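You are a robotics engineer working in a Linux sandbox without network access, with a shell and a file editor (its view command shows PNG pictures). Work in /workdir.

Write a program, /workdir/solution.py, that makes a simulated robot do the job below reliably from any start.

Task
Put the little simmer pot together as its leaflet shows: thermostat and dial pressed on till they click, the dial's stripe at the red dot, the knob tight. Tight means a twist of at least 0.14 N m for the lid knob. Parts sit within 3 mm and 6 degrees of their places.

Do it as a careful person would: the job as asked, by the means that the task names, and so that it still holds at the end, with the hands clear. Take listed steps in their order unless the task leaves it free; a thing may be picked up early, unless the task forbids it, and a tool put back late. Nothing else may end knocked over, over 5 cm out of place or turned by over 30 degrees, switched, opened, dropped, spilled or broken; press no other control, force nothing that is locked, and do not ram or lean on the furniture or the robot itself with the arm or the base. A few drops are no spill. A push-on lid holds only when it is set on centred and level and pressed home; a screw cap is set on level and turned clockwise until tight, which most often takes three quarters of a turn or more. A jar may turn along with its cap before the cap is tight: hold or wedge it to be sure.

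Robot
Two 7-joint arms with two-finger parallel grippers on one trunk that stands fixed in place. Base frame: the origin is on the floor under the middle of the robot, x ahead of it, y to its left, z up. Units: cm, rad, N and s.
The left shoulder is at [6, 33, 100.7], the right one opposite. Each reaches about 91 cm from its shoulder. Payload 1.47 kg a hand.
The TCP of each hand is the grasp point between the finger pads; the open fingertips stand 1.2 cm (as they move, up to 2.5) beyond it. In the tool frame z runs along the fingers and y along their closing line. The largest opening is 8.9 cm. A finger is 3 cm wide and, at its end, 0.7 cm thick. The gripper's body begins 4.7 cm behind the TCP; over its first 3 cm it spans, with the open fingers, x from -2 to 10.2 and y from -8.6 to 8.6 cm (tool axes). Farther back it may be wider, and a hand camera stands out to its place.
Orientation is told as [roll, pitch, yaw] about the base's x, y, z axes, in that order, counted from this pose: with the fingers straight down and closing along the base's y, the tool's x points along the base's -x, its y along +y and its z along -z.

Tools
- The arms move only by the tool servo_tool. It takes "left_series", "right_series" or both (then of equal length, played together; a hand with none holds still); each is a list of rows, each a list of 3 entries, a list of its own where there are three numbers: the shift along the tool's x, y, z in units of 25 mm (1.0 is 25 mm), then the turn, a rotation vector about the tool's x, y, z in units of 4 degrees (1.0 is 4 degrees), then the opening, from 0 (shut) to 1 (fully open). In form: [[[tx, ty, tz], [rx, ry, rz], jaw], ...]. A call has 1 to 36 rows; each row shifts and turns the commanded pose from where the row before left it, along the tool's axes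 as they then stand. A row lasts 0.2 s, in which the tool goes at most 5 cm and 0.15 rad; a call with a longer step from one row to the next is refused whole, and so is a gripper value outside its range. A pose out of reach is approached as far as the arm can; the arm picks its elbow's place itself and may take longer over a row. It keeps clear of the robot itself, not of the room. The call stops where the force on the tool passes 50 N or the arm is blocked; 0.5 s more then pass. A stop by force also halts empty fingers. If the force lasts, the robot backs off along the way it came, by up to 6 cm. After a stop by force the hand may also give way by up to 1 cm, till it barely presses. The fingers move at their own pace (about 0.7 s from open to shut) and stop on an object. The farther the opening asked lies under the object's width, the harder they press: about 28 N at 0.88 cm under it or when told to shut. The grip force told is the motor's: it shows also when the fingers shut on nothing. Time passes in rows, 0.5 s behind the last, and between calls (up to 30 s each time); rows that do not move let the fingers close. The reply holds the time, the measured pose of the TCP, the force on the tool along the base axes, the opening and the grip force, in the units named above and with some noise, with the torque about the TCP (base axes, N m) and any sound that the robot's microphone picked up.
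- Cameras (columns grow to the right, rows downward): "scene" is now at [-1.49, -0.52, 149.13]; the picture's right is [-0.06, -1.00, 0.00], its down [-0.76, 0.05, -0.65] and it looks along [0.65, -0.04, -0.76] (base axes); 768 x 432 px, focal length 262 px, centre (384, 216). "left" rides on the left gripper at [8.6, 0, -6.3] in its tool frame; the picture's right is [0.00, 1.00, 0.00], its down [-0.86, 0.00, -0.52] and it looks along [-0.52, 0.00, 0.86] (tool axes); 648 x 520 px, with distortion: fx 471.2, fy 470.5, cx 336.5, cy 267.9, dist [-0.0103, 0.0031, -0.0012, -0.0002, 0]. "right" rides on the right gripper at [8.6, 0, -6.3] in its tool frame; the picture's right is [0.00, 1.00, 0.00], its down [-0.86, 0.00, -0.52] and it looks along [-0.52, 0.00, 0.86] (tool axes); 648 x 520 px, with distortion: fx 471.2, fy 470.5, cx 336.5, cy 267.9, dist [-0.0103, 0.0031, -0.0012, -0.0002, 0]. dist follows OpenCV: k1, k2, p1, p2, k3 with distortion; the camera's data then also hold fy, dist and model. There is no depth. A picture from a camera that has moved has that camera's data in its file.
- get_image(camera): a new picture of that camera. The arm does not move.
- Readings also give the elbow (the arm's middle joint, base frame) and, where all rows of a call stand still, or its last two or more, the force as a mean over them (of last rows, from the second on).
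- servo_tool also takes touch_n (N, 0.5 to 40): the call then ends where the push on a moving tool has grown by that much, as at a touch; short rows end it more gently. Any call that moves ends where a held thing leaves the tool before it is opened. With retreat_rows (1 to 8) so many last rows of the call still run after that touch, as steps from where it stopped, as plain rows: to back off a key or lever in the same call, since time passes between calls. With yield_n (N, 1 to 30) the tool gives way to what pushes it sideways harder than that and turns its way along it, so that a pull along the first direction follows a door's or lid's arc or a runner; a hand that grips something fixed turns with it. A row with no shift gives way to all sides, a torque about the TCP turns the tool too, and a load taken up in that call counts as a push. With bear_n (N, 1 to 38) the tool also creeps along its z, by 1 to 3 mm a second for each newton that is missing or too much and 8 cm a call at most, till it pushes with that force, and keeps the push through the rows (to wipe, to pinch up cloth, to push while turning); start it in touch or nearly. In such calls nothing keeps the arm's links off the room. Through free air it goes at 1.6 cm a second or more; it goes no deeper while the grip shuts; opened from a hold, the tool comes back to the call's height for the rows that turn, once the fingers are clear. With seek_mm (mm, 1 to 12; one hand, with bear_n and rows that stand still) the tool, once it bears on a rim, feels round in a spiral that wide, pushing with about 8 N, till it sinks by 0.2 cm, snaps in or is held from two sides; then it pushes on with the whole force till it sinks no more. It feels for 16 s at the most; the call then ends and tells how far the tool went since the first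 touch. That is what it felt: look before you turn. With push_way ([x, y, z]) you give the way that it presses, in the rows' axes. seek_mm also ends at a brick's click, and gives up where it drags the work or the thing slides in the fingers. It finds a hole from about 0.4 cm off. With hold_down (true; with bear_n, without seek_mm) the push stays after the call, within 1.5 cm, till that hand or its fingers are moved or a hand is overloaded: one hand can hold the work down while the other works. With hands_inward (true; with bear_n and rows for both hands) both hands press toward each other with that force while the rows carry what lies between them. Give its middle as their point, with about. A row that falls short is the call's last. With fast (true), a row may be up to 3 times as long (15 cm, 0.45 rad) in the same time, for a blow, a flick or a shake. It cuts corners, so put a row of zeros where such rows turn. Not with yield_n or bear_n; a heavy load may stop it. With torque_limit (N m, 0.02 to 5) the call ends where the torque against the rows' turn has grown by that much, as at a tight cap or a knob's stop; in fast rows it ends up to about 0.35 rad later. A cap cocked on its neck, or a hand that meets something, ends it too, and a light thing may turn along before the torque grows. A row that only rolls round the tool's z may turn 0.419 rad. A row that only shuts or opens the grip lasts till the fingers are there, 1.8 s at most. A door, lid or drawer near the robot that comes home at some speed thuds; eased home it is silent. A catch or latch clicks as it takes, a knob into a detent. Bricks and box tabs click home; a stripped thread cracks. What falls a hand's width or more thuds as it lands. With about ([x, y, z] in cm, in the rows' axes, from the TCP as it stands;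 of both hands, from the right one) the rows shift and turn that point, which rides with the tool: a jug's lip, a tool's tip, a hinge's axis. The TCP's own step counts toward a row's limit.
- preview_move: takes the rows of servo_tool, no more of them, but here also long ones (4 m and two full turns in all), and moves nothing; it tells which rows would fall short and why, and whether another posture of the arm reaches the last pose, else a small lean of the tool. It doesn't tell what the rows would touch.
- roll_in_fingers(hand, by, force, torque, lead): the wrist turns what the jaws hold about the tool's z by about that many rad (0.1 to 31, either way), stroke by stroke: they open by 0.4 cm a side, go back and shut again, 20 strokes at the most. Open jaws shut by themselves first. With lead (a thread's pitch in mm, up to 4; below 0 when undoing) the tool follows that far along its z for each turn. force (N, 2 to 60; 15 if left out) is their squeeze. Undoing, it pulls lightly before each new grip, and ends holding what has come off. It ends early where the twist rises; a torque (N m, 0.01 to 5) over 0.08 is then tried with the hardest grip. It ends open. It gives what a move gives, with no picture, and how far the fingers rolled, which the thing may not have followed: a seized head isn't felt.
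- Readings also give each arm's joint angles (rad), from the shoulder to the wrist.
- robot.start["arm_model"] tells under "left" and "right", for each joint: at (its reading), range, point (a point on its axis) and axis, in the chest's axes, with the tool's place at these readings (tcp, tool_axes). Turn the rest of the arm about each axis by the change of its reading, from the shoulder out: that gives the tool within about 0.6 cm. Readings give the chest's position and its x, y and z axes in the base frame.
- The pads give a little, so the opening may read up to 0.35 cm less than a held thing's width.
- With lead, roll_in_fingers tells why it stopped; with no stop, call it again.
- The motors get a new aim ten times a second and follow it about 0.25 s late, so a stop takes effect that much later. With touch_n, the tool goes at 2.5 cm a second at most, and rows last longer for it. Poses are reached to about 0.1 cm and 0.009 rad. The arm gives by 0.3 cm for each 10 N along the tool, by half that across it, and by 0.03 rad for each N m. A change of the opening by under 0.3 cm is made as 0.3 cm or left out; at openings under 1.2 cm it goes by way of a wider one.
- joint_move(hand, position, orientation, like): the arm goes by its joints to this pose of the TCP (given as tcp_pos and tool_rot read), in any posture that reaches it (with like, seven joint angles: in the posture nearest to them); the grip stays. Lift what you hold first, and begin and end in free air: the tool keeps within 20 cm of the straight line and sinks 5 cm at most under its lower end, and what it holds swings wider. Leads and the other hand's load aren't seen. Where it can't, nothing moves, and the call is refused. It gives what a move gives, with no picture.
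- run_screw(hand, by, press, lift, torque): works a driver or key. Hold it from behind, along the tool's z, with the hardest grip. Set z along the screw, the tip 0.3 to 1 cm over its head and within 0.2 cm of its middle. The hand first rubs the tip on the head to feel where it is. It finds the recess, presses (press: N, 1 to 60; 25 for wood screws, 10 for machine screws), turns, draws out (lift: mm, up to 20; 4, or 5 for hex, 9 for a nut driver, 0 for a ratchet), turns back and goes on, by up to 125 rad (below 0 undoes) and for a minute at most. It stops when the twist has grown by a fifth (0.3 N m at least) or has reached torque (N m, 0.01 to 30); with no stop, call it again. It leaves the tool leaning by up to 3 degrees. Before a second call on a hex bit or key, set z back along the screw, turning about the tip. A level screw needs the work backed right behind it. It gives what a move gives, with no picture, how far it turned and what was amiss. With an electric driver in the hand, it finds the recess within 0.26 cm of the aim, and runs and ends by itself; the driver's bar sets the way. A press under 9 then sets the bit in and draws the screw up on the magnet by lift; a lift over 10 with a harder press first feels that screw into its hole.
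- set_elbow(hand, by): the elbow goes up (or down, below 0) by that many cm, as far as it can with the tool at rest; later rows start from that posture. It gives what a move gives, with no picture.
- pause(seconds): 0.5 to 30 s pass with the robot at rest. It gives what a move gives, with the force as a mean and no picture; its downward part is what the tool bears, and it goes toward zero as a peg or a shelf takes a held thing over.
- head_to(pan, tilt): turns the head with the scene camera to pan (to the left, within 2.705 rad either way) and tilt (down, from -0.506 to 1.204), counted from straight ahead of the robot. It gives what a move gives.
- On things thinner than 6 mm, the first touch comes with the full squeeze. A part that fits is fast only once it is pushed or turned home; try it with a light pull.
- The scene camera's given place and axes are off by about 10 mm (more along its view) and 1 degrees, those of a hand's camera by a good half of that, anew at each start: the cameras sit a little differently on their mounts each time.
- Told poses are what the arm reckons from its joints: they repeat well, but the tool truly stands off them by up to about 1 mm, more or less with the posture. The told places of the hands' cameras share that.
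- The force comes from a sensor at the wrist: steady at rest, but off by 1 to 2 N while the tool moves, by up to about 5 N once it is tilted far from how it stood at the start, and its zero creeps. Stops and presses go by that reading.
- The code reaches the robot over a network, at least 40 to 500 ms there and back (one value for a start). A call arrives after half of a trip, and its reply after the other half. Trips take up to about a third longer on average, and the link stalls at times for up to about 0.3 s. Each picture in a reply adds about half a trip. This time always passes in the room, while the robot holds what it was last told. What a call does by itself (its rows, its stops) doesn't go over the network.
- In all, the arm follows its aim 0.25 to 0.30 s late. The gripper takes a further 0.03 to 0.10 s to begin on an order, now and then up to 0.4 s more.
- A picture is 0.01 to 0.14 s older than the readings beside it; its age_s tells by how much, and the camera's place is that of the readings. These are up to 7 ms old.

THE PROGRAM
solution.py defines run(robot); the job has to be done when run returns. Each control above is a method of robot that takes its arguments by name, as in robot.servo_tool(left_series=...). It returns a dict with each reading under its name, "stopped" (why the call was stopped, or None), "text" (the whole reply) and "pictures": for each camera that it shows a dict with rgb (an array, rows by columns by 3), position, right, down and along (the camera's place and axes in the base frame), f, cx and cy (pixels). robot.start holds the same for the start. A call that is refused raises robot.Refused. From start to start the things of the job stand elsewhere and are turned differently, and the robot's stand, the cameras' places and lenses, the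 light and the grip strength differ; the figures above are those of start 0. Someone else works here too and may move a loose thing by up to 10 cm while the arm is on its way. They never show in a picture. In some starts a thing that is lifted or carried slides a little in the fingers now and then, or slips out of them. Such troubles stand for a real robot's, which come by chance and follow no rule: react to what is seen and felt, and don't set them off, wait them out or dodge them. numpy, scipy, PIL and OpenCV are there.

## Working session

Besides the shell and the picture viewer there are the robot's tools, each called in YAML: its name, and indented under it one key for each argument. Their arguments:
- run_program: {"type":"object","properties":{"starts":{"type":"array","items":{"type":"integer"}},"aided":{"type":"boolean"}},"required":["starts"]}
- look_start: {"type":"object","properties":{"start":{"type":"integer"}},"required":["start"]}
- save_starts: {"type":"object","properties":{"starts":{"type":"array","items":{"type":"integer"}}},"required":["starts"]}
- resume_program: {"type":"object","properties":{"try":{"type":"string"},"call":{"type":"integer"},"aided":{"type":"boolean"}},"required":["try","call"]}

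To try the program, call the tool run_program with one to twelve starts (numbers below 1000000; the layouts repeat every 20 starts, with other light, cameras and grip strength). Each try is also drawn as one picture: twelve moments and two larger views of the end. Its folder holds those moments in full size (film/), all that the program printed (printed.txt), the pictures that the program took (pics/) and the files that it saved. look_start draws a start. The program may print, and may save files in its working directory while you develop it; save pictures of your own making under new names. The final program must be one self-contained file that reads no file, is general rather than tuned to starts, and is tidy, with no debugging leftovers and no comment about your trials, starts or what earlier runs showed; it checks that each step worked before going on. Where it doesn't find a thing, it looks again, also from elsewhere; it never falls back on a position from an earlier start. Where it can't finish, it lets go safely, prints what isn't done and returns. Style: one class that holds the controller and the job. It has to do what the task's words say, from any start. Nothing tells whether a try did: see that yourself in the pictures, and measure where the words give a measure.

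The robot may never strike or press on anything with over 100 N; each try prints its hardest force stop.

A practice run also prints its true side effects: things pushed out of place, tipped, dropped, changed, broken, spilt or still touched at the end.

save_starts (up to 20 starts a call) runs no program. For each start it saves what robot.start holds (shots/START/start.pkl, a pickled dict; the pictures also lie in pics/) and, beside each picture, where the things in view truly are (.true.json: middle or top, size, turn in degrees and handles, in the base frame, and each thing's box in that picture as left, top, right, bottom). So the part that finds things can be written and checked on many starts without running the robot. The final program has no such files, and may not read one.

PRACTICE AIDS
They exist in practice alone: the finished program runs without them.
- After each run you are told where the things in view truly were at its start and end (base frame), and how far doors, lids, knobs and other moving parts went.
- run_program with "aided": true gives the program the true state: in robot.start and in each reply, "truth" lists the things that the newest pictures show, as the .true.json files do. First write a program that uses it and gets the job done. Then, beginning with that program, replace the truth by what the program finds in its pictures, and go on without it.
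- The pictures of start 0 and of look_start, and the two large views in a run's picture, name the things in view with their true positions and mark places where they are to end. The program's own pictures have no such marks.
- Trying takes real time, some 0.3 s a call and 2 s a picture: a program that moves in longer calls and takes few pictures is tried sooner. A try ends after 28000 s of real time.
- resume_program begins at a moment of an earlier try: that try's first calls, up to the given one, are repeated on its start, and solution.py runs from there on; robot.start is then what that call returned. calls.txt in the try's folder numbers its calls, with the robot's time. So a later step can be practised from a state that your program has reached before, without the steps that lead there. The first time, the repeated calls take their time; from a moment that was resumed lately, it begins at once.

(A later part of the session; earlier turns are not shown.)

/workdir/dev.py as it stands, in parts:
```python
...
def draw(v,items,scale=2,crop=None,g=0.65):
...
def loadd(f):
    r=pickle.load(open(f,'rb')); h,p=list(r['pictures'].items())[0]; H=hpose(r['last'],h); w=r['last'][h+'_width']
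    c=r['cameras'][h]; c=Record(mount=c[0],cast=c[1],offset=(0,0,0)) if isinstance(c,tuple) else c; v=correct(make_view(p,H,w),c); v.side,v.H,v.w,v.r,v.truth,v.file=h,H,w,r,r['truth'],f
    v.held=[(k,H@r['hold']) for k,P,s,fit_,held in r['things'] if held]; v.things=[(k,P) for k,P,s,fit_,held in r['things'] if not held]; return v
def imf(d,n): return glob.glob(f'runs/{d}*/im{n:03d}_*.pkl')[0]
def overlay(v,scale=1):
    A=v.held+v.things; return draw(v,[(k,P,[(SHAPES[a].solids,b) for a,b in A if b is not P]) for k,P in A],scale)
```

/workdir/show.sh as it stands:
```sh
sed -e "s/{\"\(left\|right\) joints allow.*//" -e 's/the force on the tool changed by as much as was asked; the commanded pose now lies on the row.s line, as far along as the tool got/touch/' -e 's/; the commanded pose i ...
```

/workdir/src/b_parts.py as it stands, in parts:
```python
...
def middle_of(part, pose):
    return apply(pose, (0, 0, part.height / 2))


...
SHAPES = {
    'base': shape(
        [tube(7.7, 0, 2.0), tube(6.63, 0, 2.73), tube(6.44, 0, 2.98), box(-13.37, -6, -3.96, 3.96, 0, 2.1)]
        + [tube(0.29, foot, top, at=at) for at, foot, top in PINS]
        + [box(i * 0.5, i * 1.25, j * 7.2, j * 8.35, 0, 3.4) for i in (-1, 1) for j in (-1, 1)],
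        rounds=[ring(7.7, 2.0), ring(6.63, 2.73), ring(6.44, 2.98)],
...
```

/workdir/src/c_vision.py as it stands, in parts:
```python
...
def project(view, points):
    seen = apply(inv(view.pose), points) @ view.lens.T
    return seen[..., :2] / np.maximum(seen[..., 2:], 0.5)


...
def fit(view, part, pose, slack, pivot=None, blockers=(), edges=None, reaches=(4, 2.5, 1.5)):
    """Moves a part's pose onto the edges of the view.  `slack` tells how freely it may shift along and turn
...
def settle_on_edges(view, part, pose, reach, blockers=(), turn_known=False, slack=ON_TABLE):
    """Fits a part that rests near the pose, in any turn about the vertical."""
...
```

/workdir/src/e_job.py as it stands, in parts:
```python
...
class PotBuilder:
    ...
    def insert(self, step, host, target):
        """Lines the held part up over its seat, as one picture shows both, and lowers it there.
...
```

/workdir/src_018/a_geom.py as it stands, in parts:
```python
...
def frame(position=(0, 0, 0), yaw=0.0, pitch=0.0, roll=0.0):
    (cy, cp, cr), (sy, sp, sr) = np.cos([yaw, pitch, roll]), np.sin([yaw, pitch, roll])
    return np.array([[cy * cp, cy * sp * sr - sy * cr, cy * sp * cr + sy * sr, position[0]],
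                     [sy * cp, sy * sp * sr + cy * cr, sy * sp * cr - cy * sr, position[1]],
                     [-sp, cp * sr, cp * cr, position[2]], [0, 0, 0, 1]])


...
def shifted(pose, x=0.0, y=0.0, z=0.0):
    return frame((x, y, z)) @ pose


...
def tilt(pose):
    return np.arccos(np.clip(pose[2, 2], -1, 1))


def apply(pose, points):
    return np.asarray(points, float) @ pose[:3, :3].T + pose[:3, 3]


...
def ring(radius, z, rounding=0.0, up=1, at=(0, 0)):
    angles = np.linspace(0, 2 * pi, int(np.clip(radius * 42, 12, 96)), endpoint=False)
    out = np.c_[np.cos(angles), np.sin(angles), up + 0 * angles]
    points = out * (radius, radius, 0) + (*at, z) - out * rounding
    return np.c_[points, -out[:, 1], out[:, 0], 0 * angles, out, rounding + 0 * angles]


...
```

```bash
cd /workdir && for s in 100 102 103 104 105 106 107 109; do echo "== $s"; sh show.sh runs/019_start$s 150 | grep -v " im [0-9]* \(hold\|host\)\|inspect [a-z]* OK\| plan \|lowered\|HEARD.*snap\|area\|^[0-9]* base\|^ *$\|screw \(start\|before\|bear\|end\)\|END" ; done
```

```text
== 100
51 rub .05 dz .01 [-9.69 .04 3.07] F [-.7 . 2.6]
52 rub .05 dz -.48 [-9.7 -.1 2.59] F [-.3 .5 .2]
153 rub .05 dz -.78 [-.08 .03 3.16] F [1.3 -.9 -.5]
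215 rub .05 dz -.14 [-1.78 3.12 5.14] F [-.2 .3 . ]
216 rub .05 dz -.88 [-1.83 3.08 4.26] F [-.3 .4 -.1]
360 rub .05 dz .11 [.04 .03 6.14] F [1. .9 -2.1]
361 rub .05 dz -.05 [.1 .05 6.13] F [.2 .3 -1.7]
362 rub .1 dz .02 [-.06 .13 6.14] F [.1 .6 -1.3]
363 rub .1 dz .04 [.2 .01 6.15] F [.1 . -1.8]
364 rub .16 dz -.10 [-.13 .15 6.11] F [. 1.1 -.9]
365 rub .16 dz .01 [.36 -.01 6.13] F [.6 . -1.7]
366 rub .22 dz .07 [-.3 .21 6.12] F [.3 1. -1.1]
367 rub .22 dz -.06 [.45 -.06 6.1 ] F [.4 . -1.5]
427 screwplan left yaw -.00 tilt 1.10 12 tilt .00 8.2s
505 servo_tool STOP stopped in row 17 right hand: the torque grew by the amount asked; the commanded pose is now the measured on [62.5 .19 94.69 .38 .
515 screw tighten [.21 .24] F [1.9 .5 .7] []
527 lid offset [.18 -.02]
543 lid offset [.1 -.05]
== 102
49 rub .05 dz -.12 [-9.75 .05 2.85] F [-.1 -.3 .3]
50 rub .05 dz -.69 [-9.74 -.09 2.16] F [-.4 -.2 .9]
134 rub .05 dz .05 [-.02 .03 4.02] F [1.1 -.7 1.7]
135 rub .05 dz .00 [-.04 -.01 4.02] F [.5 -.7 2.8]
136 rub .1 dz -.63 [-.01 .06 3.39] F [2.8 -.1 .7]
247 rub .05 dz -.03 [-.07 .07 5.64] F [1.6 -1. .7]
248 rub .05 dz .02 [-. -.07 5.61] F [-.1 -.3 .1]
249 rub .1 dz -.05 [.01 .09 5.64] F [1.5 . .3]
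250 rub .1 dz .05 [.02 -.06 5.61] F [. .1 -.4]
251 rub .16 dz -.06 [-.11 .09 5.58] F [1.5 -.2 -.1]
252 rub .16 dz .03 [.04 -.06 5.62] F [-1.9 1.7 .4]
253 rub .22 dz -.06 [-.04 .06 5.57] F [1.3 .4 . ]
254 rub .22 dz .04 [.03 -.06 5.58] F [-1.8 1.3 .2]
411 screwplan left yaw -.00 tilt 1.10 12 tilt .00 12.1s
494 servo_tool STOP stopped in row 17 right hand: the torque grew by the amount asked; the commanded pose is now the measured on [55.19 1.72 94.71 .11
504 screw tighten [.23 .23] F [.8 -1. .1] []
516 lid offset [.23 -.24]
532 lid offset [-.07 . ]
== 103
49 rub .05 dz .02 [-9.68 .03 3.07] F [-.6 -.3 2.7]
50 rub .05 dz -.36 [-9.71 -.05 2.71] F [-.1 .2 -.3]
148 rub .05 dz .00 [-.01 .02 4.05] F [1.3 2.4 1.9]
149 rub .05 dz .03 [-.03 -.03 4.08] F [.2 2.9 2.5]
150 rub .1 dz -.05 [-.02 .01 4.03] F [2.2 2.1 1.7]
151 rub .1 dz .01 [-.01 -.02 4.03] F [-1.4 2.2 3. ]
152 rub .16 dz -.12 [-.03 -.01 3.92] F [2.3 1.6 1. ]
153 rub .16 dz -.67 [-.04 -.18 3.24] F [-2.8 -.1 1.2]
213 rub .05 dz -.50 [-1.84 3.1 5.04] F [1.6 -1.3 .5]
288 rub .05 dz -.44 [-.02 -.09 2.18] F [-.7 .1 -1.3]
315 rub .05 dz .05 [-.05 -9.08 11.25] F [.8 -1.1 1.9]
316 rub .05 dz -.21 [-.04 -9.13 11.04] F [-.4 -2.5 -.1]
317 rub .1 dz -.22 [.04 -9.13 10.83] F [.5 -3. .4]
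323 im 53 inspect handle BAD .68 [.15 .21 -.08] [-.65 3.54 1.31] 
338 im 55 inspect handle BAD .69 [.17 .33 -.13] [-.98 3.24 1.88] 
353 im 57 inspect handle BAD .67 [.1 .19 -.18] [-.66 6.65 1. ] 
368 im 59 inspect handle BAD .70 [.11 .48 -.2 ] [-.47 6.44 3.04] 
the handle does not stay in its place
390 rub .05 dz -.38 [-.1 -8.94 11. ] F [.4 2.8 .2]
the handle does not lie as it was seen
the handle does not lie as it was seen
500 screwplan right yaw 1.31 tilt 1.10 12 tilt .00 12.1s
580 servo_tool STOP stopped in row 17 left hand: the torque grew by the amount asked [46.7 -6.21 94.76 -.24 -.19 -168.39] F [-.5 2. .5] w 3.12 HEARD N
588 screw tighten [.21 .23] F [.7 .4 .2] []
599 lid offset [.42 .11]
615 lid offset [-.13 -.06]
== 104
147 rub .05 dz .00 [-.02 -.03 4.04] F [-.3 -2.4 2.4]
148 rub .05 dz .00 [-.02 -.03 4.04] F [.2 -2.4 2.5]
149 rub .1 dz .10 [-.05 .2 4.14] F [1.2 -.1 2.5]
150 rub .1 dz -.10 [-.01 -.03 4.04] F [-1.4 3.1 2.5]
151 rub .16 dz -.12 [.01 .01 3.92] F [1. .9 .4]
152 rub .16 dz -.53 [-. -.13 3.39] F [-1.5 .6 -.3]
253 servo_tool [42.66 41.05 90.68 .11 -.08 108. ] F [-.1 .6 .2] w .0 HEARD thud
the plate is not in the fingers as it should be
254 servo_tool STOP stopped in row 1 left hand: the held thing left the tool [42.55 41.05 90.59 .29 -.05 108. ] F [.4 .5 .3] w .0 HEARD None
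302 rub .05 dz .07 [.02 .01 2.9 ] F [-.7 . .1]
303 rub .05 dz -.29 [. -.04 2.61] F [-1.8 -.2 -.7]
304 rub .1 dz -.51 [-.03 .1 2.11] F [.6 .9 -.7]
356 rub .05 dz -.60 [-.07 9.2 10.82] F [2.9 -2.3 .6]
433 screwplan right yaw -.00 tilt 1.10 12 tilt .00 11.5s
521 servo_tool STOP stopped in row 17 left hand: the torque grew by the amount asked [54.63 .05 94.62 -.35 .1 -158.25] F [.3 .8 .5] w 3.17 HEARD None
531 screw tighten [.23 .22] F [.9 . .9] []
542 lid offset [.26 .25]
558 lid offset [-.03 -.03]
== 105
52 rub .05 dz -.57 [-9.74 -.03 2.52] F [1.7 .4 .4]
149 rub .05 dz -.15 [-.05 .04 3.88] F [.4 -.5 .3]
150 rub .05 dz -.66 [.01 -.03 3.22] F [-.4 .2 .4]
186 rub .05 dz -.58 [3.52 .06 4.73] F [.1 -.2 .1]
the spacer is not in the fingers as it should be
308 rub .05 dz -.05 [.02 .04 2.85] F [-.8 .1 -.4]
309 rub .05 dz .02 [-.05 -.05 2.83] F [-2.6 -.7 1.3]
310 rub .1 dz -.09 [-.04 -.01 2.81] F [-.5 -.2 -1.4]
311 rub .1 dz -.42 [.02 .01 2.28] F [-2.9 -.3 .1]
the lid does not lie as it was seen
446 screwplan left yaw -1.31 tilt 1.10 12 tilt .00 12.5s
534 servo_tool STOP stopped in row 18 right hand: the torque grew by the amount asked; the commanded pose is now the measured on [45.42 1.19 94.67 .22
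544 screw tighten [.22 .2 ] F [.2 . -.4] []
557 lid offset [.06 -.1 ]
== 106
101 REFUSED joint_move was refused: it found no way there; nothing moved [50.12 11.574622101114485 89.50477004664806] [.83 .17 .0 2.3403193757667107 -
255 rub .05 dz -.02 [.03 .02 3.03] F [. .6 1.3]
256 rub .05 dz .07 [.01 -.05 3.07] F [.6 -.5 .4]
257 rub .1 dz -.05 [.07 .03 3.04] F [1.2 .8 2.2]
258 rub .1 dz -.01 [-.13 -.03 2.96] F [.7 -1.2 -.2]
259 rub .16 dz -.05 [.04 .03 2.99] F [1.8 . 1.7]
260 rub .16 dz .05 [-.19 -.06 2.96] F [-1.7 -1.7 -.6]
261 rub .22 dz -.28 [.14 .11 2.79] F [2.3 1.1 .9]
263 rub .22 dz -.41 [-.09 -.05 2.24] F [-1.3 -.6 -1.4]
289 rub .05 dz -.27 [-.14 8.9 11.19] F [-.2 .1 -.1]
409 screwplan right yaw 1.05 tilt 1.10 12 tilt .00 9.2s
490 servo_tool STOP stopped in row 17 left hand: the torque grew by the amount asked [63.57 .34 94.72 -.06 -.42 -153.21] F [. .6 1.2] w 3.19 HEARD Non
501 screw tighten [.2 .24 .24] F [1. -.1 -.1] []
512 lid offset [.19 .26]
528 lid offset [-.11 -.02]
== 107
128 rub .05 dz -.30 [.01 -.03 3.69] F [1.7 1.6 -.2]
213 rub .05 dz -.76 [-1.83 -3.13 4.68] F [-.4 .2 -.4]
388 screwplan left yaw -.00 tilt 1.10 12 tilt .00 11.9s
475 servo_tool STOP stopped in row 17 right hand: the torque grew by the amount asked; the commanded pose is now the measured on [51.62 .31 94.74 -.14
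484 screw tighten [.22 .21] F [-.4 .3 . ] []
497 lid offset [.08 .06]
== 109
47 rub .05 dz .01 [-9.72 .01 3.06] F [1. -2.1 2.5]
48 rub .05 dz -.03 [-9.75 . 3.03] F [.2 -.3 .4]
49 rub .1 dz -.75 [-9.7 .02 2.28] F [1.6 .9 .3]
132 rub .05 dz -.48 [-.09 .07 3.51] F [1.4 .3 .6]
234 servo_tool STOP stopped in row 2 left hand: the held thing left the tool [45.98 39.93 81.41 -.09 -.08 82.33] F [-.7 .2 -.4] w .0 HEARD None
stopped in row 2 left hand: the held thing left the tool
284 rub .05 dz -.05 [-.03 .03 2.88] F [-.1 .6 -.1]
285 rub .05 dz -.02 [.01 -.09 2.89] F [-.7 .9 -.3]
286 rub .1 dz -.01 [.01 .11 2.87] F [-.6 2.3 1.5]
287 rub .1 dz .01 [-.02 -.08 2.89] F [-.9 -.2 .3]
288 rub .16 dz -.06 [-.03 .08 2.82] F [-.2 1.3 1.9]
289 rub .16 dz -.03 [-.04 -.13 2.77] F [-2.1 1. .6]
290 rub .22 dz -.01 [.1 .24 2.81] F [1.9 1.5 1.8]
291 rub .22 dz -.55 [-.17 -.16 2.18] F [-2.3 .9 -.4]
342 rub .05 dz -.04 [.24 -9.06 10.19] F [-.2 -.9 2.5]
419 screwplan left yaw -.00 tilt 1.10 12 tilt .00 9.6s
508 servo_tool STOP stopped in row 17 right hand: the torque grew by the amount asked; the commanded pose is now the measured on [59.19 2.1 94.74 -.09
518 screw tighten [.23 .23] F [1.4 -1.2 . ] []
530 lid offset [.26 -. ]
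546 lid offset [.1 -.03]
```

```bash
cd /workdir && cat pic.py; cat > /tmp/p.py <<'E'
import sys; sys.path.insert(0,'/workdir')
from dev import *
ims=[]
for n in (56,57,58,59,60,70):
    v=loadd(imf('019_start101',n)); im=overlay(v,1); cv2.putText(im,str(n),(5,25),0,0.8,(0,0,255),2); ims.append(im)
cv2.imwrite('v/a.png',np.vstack([np.hstack(ims[:3]),np.hstack(ims[3:])]))
E
python3 /tmp/p.py
```

```text
from dev import *
# usage: pic.py run kind n n n ...  : crops round the kind with and without overlay
d,kind=sys.argv[1:3]; ims=[]
for n in map(int,sys.argv[3:]):
    v=loadd(imf(d,n)); A=v.held+v.things; C=[(k,P) for k,P in A if k==kind]
    T=[t for t in v.truth or [] if t['name'].split()[-1]==kind]
    k,P=min(C,key=lambda c:norm(project(v,middle_of(SHAPES[kind],c[1]))-(336,268))); c=project(v,middle_of(SHAPES[kind],P)); S=3
    R=int(max(70,SHAPES[kind].radius*1.5*470/norm(v.pose[:3,3]-P[:3,3]))); c=np.clip(c,R,(648-R,520-R)).astype(int) if R<260 else np.array((324,260)); R=min(R,259)
    im=draw(v,[(k,P,[(SHAPES[a].solids,b) for a,b in A if b is not P])],S)[(c[1]-R)*S:(c[1]+R)*S,(c[0]-R)*S:(c[0]+R)*S]
    im=cv2.resize(im,(400,400),interpolation=cv2.INTER_AREA); cv2.putText(im,str(n),(5,20),0,0.7,(255,255,255),2); ims.append(im)
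    print(n,'belief',middle_of(SHAPES[kind],P),'axis',P[:3,2],'held' if v.held else '',[(t['centre'],t['yaw'],t['tilt']) for t in T])
while len(ims)%4 and len(ims)>4: ims.append(0*ims[0])
cv2.imwrite('v/a.png',np.vstack([np.hstack(ims[i:i+4]) for i in range(0,len(ims),4)]))
```

View /workdir/v/a.png

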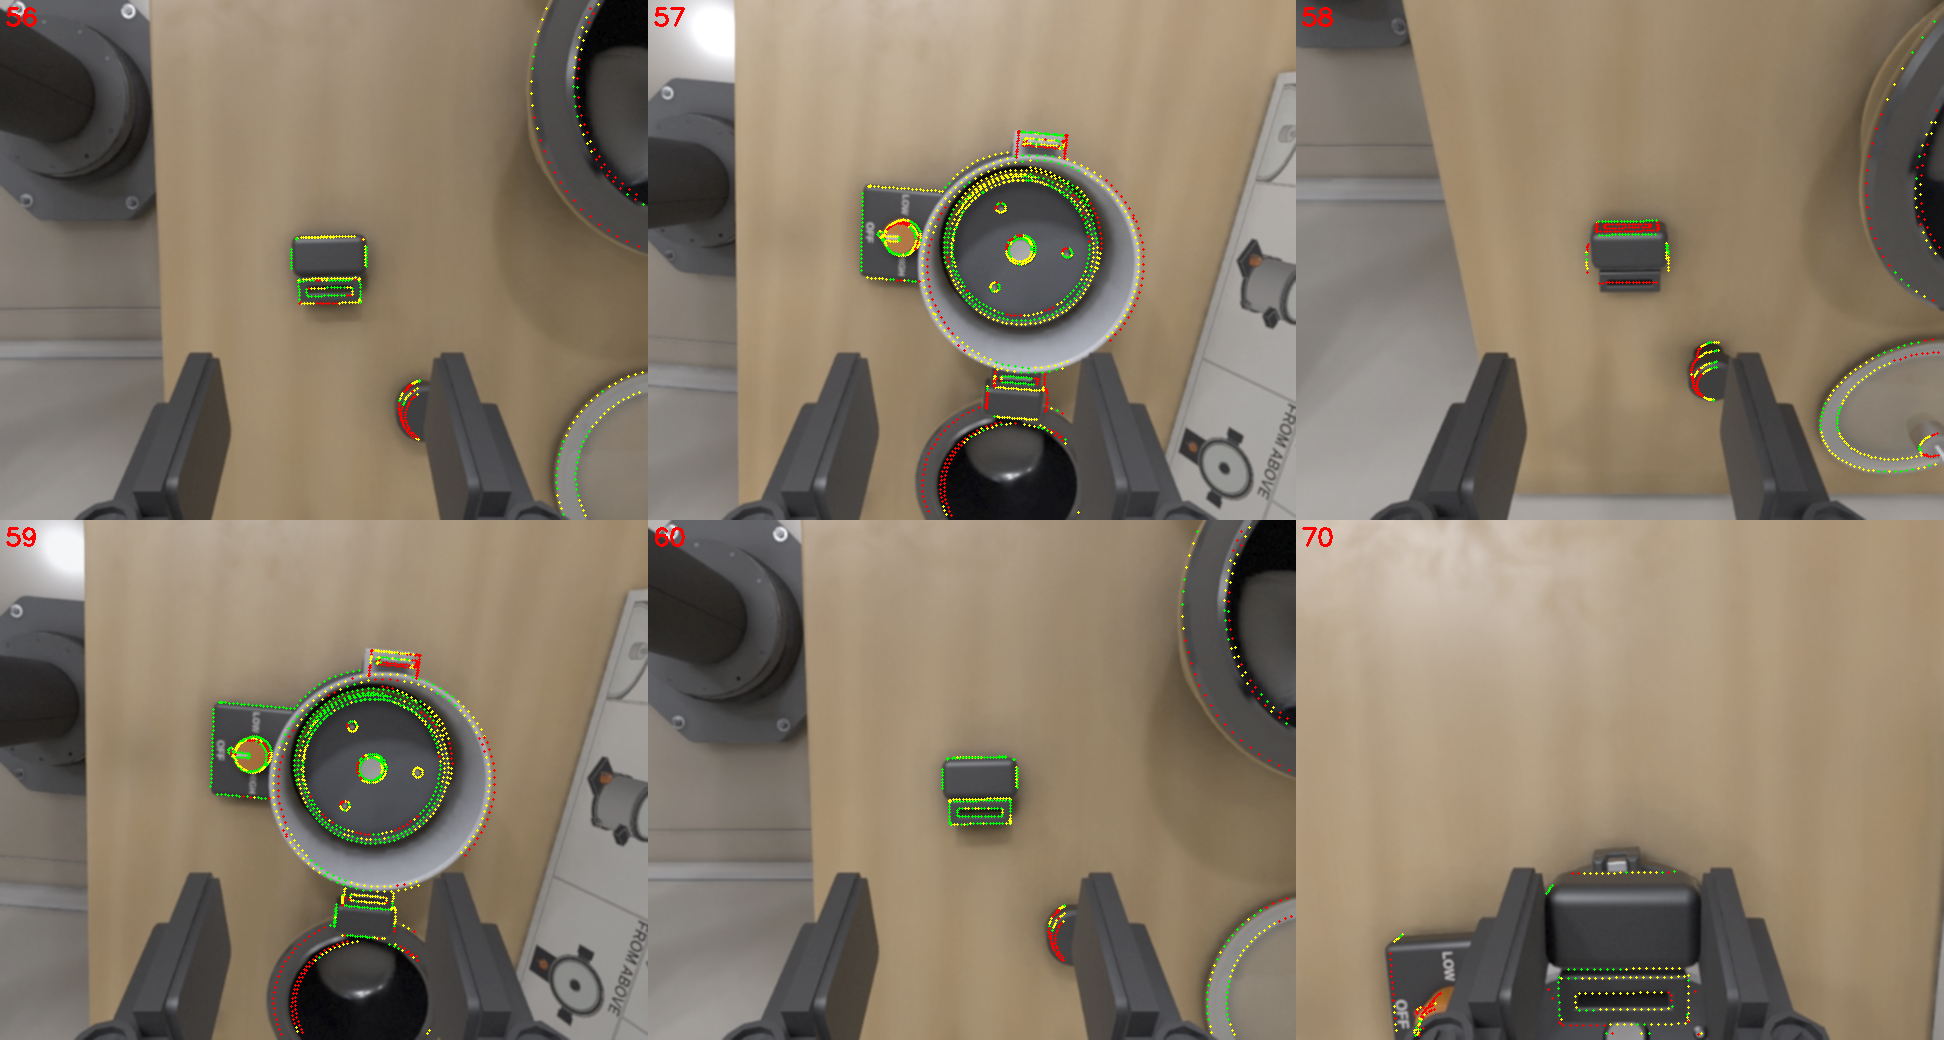

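```bash
cd /workdir && cat > /tmp/p.py <<'E'
import sys; sys.path.insert(0,'/workdir')
from dev import *
ims=[]
for n in (54,55,57,58,59,60):
    v=loadd(imf('019_start108',n)); im=overlay(v,1) if n==55 else draw(v,[],1); cv2.putText(im,str(n),(5,25),0,0.8,(0,0,255),2); ims.append(im)
cv2.imwrite('v/a.png',np.vstack([np.hstack(ims[:3]),np.hstack(ims[3:])]))
E
python3 /tmp/p.py; sed -n 305,320p runs/019_start108/calls.txt | cut -c1-150
```

```text
305 527.4 s servo_tool
306 528.9 s servo_tool
307 533.2 s servo_tool
308 534.1 s servo_tool
309 534.9 s servo_tool
310 535.9 s servo_tool
311 536.9 s servo_tool
312 537.0 s get_image
313 538.5 s servo_tool
314 540.4 s servo_tool
315 541.2 s servo_tool
316 543.5 s joint_move
317 543.6 s get_image
318 548.4 s joint_move
319 548.5 s get_image
320 550.7 s joint_move
```

View /workdir/v/a.png

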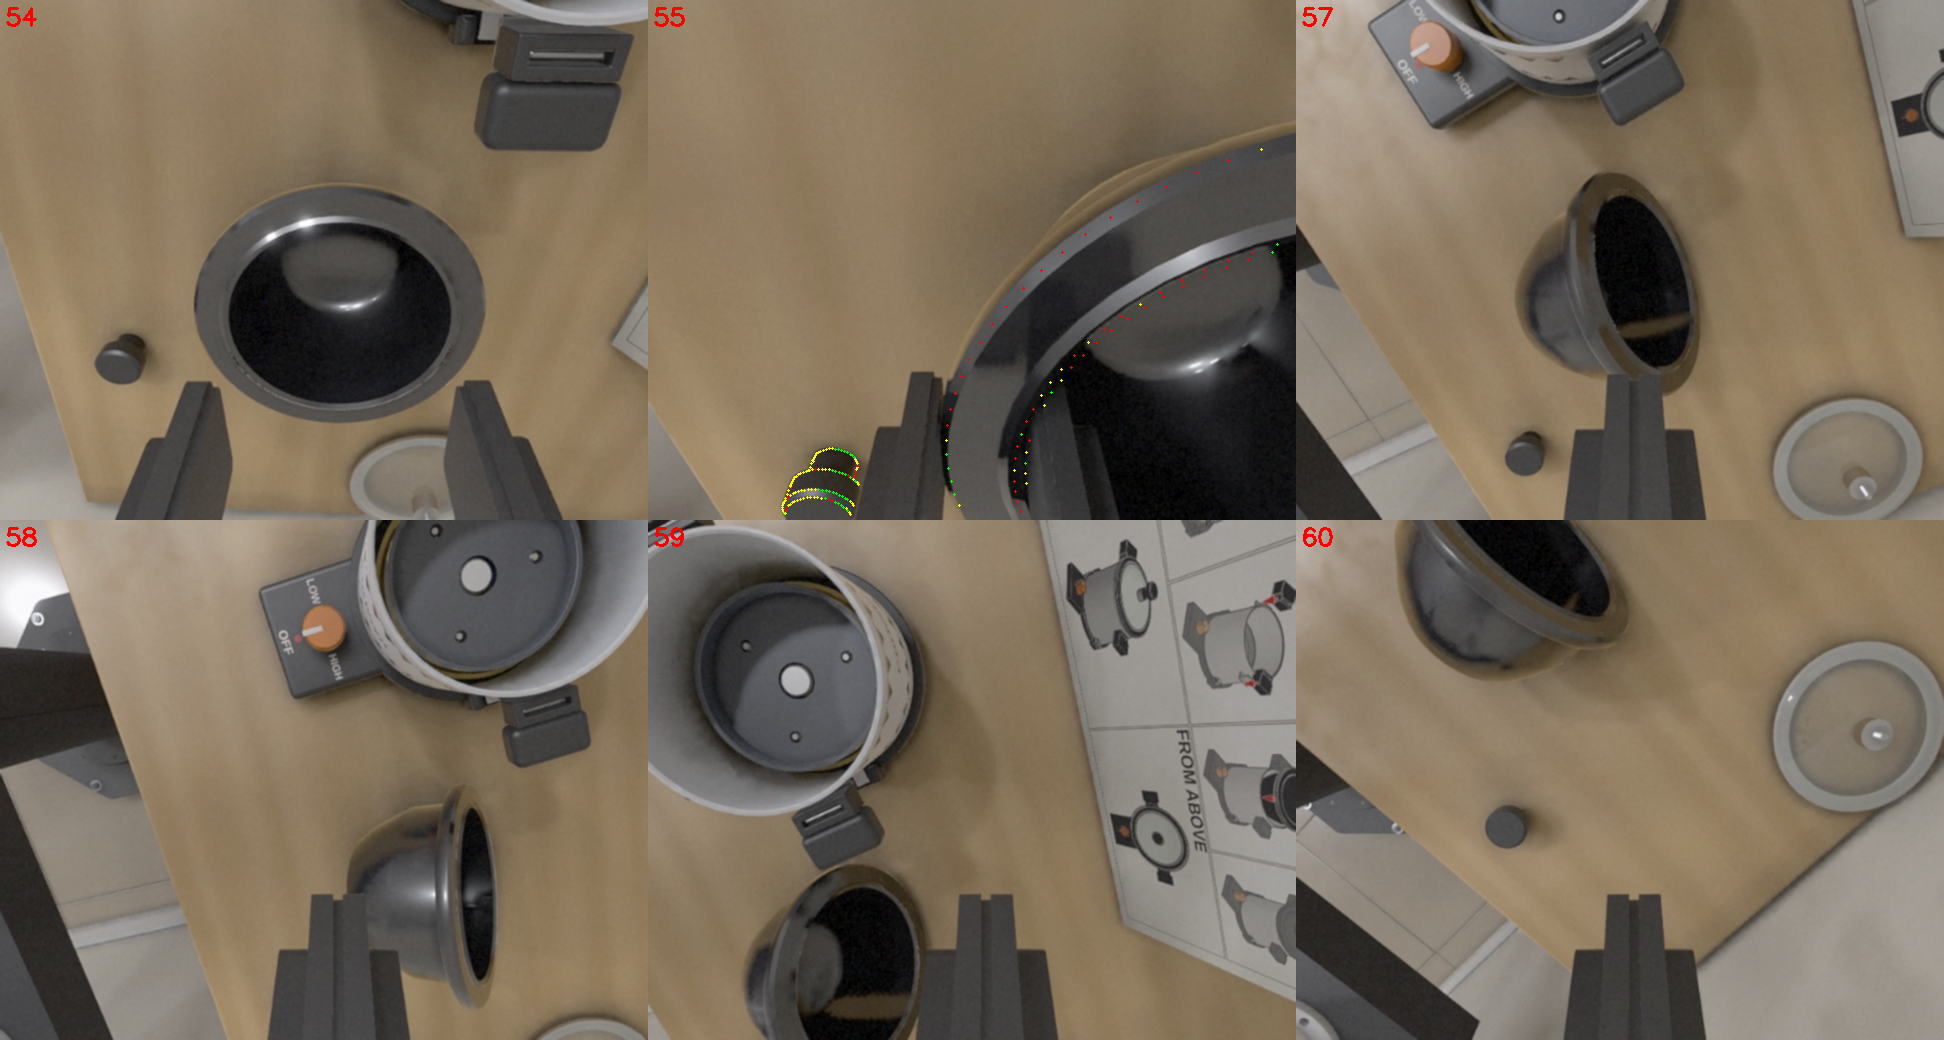

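```bash
cd /workdir && cat > t22.py <<'E'
from dev import *
part=SHAPES['crock']; V=[loadd(imf('019_start108',n)) for n in (57,58,59,60)]; T=V[0].r['table']; print('table',T)
best=None
for v in V[:3]:
    R=[]
    for pitch in (0.8,0.95,1.1,1.25):
        rest=frame(pitch=pitch); rest=shifted(rest,-middle_of(part,rest)[0],0,-apply(rest,ring(7.39,7.5)[:,:3])[:,2].min())
        P=frame((50.9,-22.9,T))@rest
        G,s=settle_on_edges(v,part,P,2.5,(),False,(1,1,0.3,0.1,0.1,0.3)); R.append((s,G))
    s,G=max(R,key=lambda r:r[0]); print('%.2f'%s,middle_of(part,G),'tilt %.3f'%tilt(G),G[:3,2],'lowest flange %.2f'%(apply(G,ring(7.39,7.5)[:,:3])[:,2].min()-T))
    if best is None or s>best[0]: best=(s,G)
G=best[1]; ims=[]
for v in V:
    G2,s=fit(v,part,G,(.2,.2,.2,.03,.03,.03)); print(s,middle_of(part,G2),tilt(G2))
    im=draw(v,[('crock',G2)],2)
    for r,z in ((6.1,6),(5.9,4),(5.4,2.5),(4.6,1.2),(3.4,0.2)):
        for p in project(v,apply(G2,ring(r,z)[:,:3])): cv2.circle(im,tuple(np.round(p*2).astype(int)),1,(255,0,255),-1)
    c=np.clip(project(v,middle_of(part,G2))*2,300,(996,740)).astype(int); ims.append(im[c[1]-300:c[1]+300,c[0]-300:c[0]+300])
cv2.imwrite('v/a.png',np.vstack([np.hstack(ims[:2]),np.hstack(ims[2:])]))
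E
python3 t22.py
```

```text
table 73.9895947379811
0.67 [ 50.81 -23.07  79.15] tilt 1.125 [ 0.9  -0.01  0.43] lowest flange 0.05
0.51 [ 50.8  -23.11  79.15] tilt 1.117 [ 0.9  -0.01  0.44] lowest flange 0.11
0.71 [ 50.66 -23.28  78.97] tilt 1.122 [ 0.9  -0.    0.43] lowest flange -0.11
0.6600056826279722 [ 50.8  -23.1   79.07] 1.1248015404208744
0.4908113792462866 [ 50.74 -23.35  78.97] 1.131846024517859
0.7081005002184241 [ 50.67 -23.27  79.  ] 1.1233699760860771
0.5724348748057043 [ 50.64 -23.11  78.92] 1.1353953372185837
```

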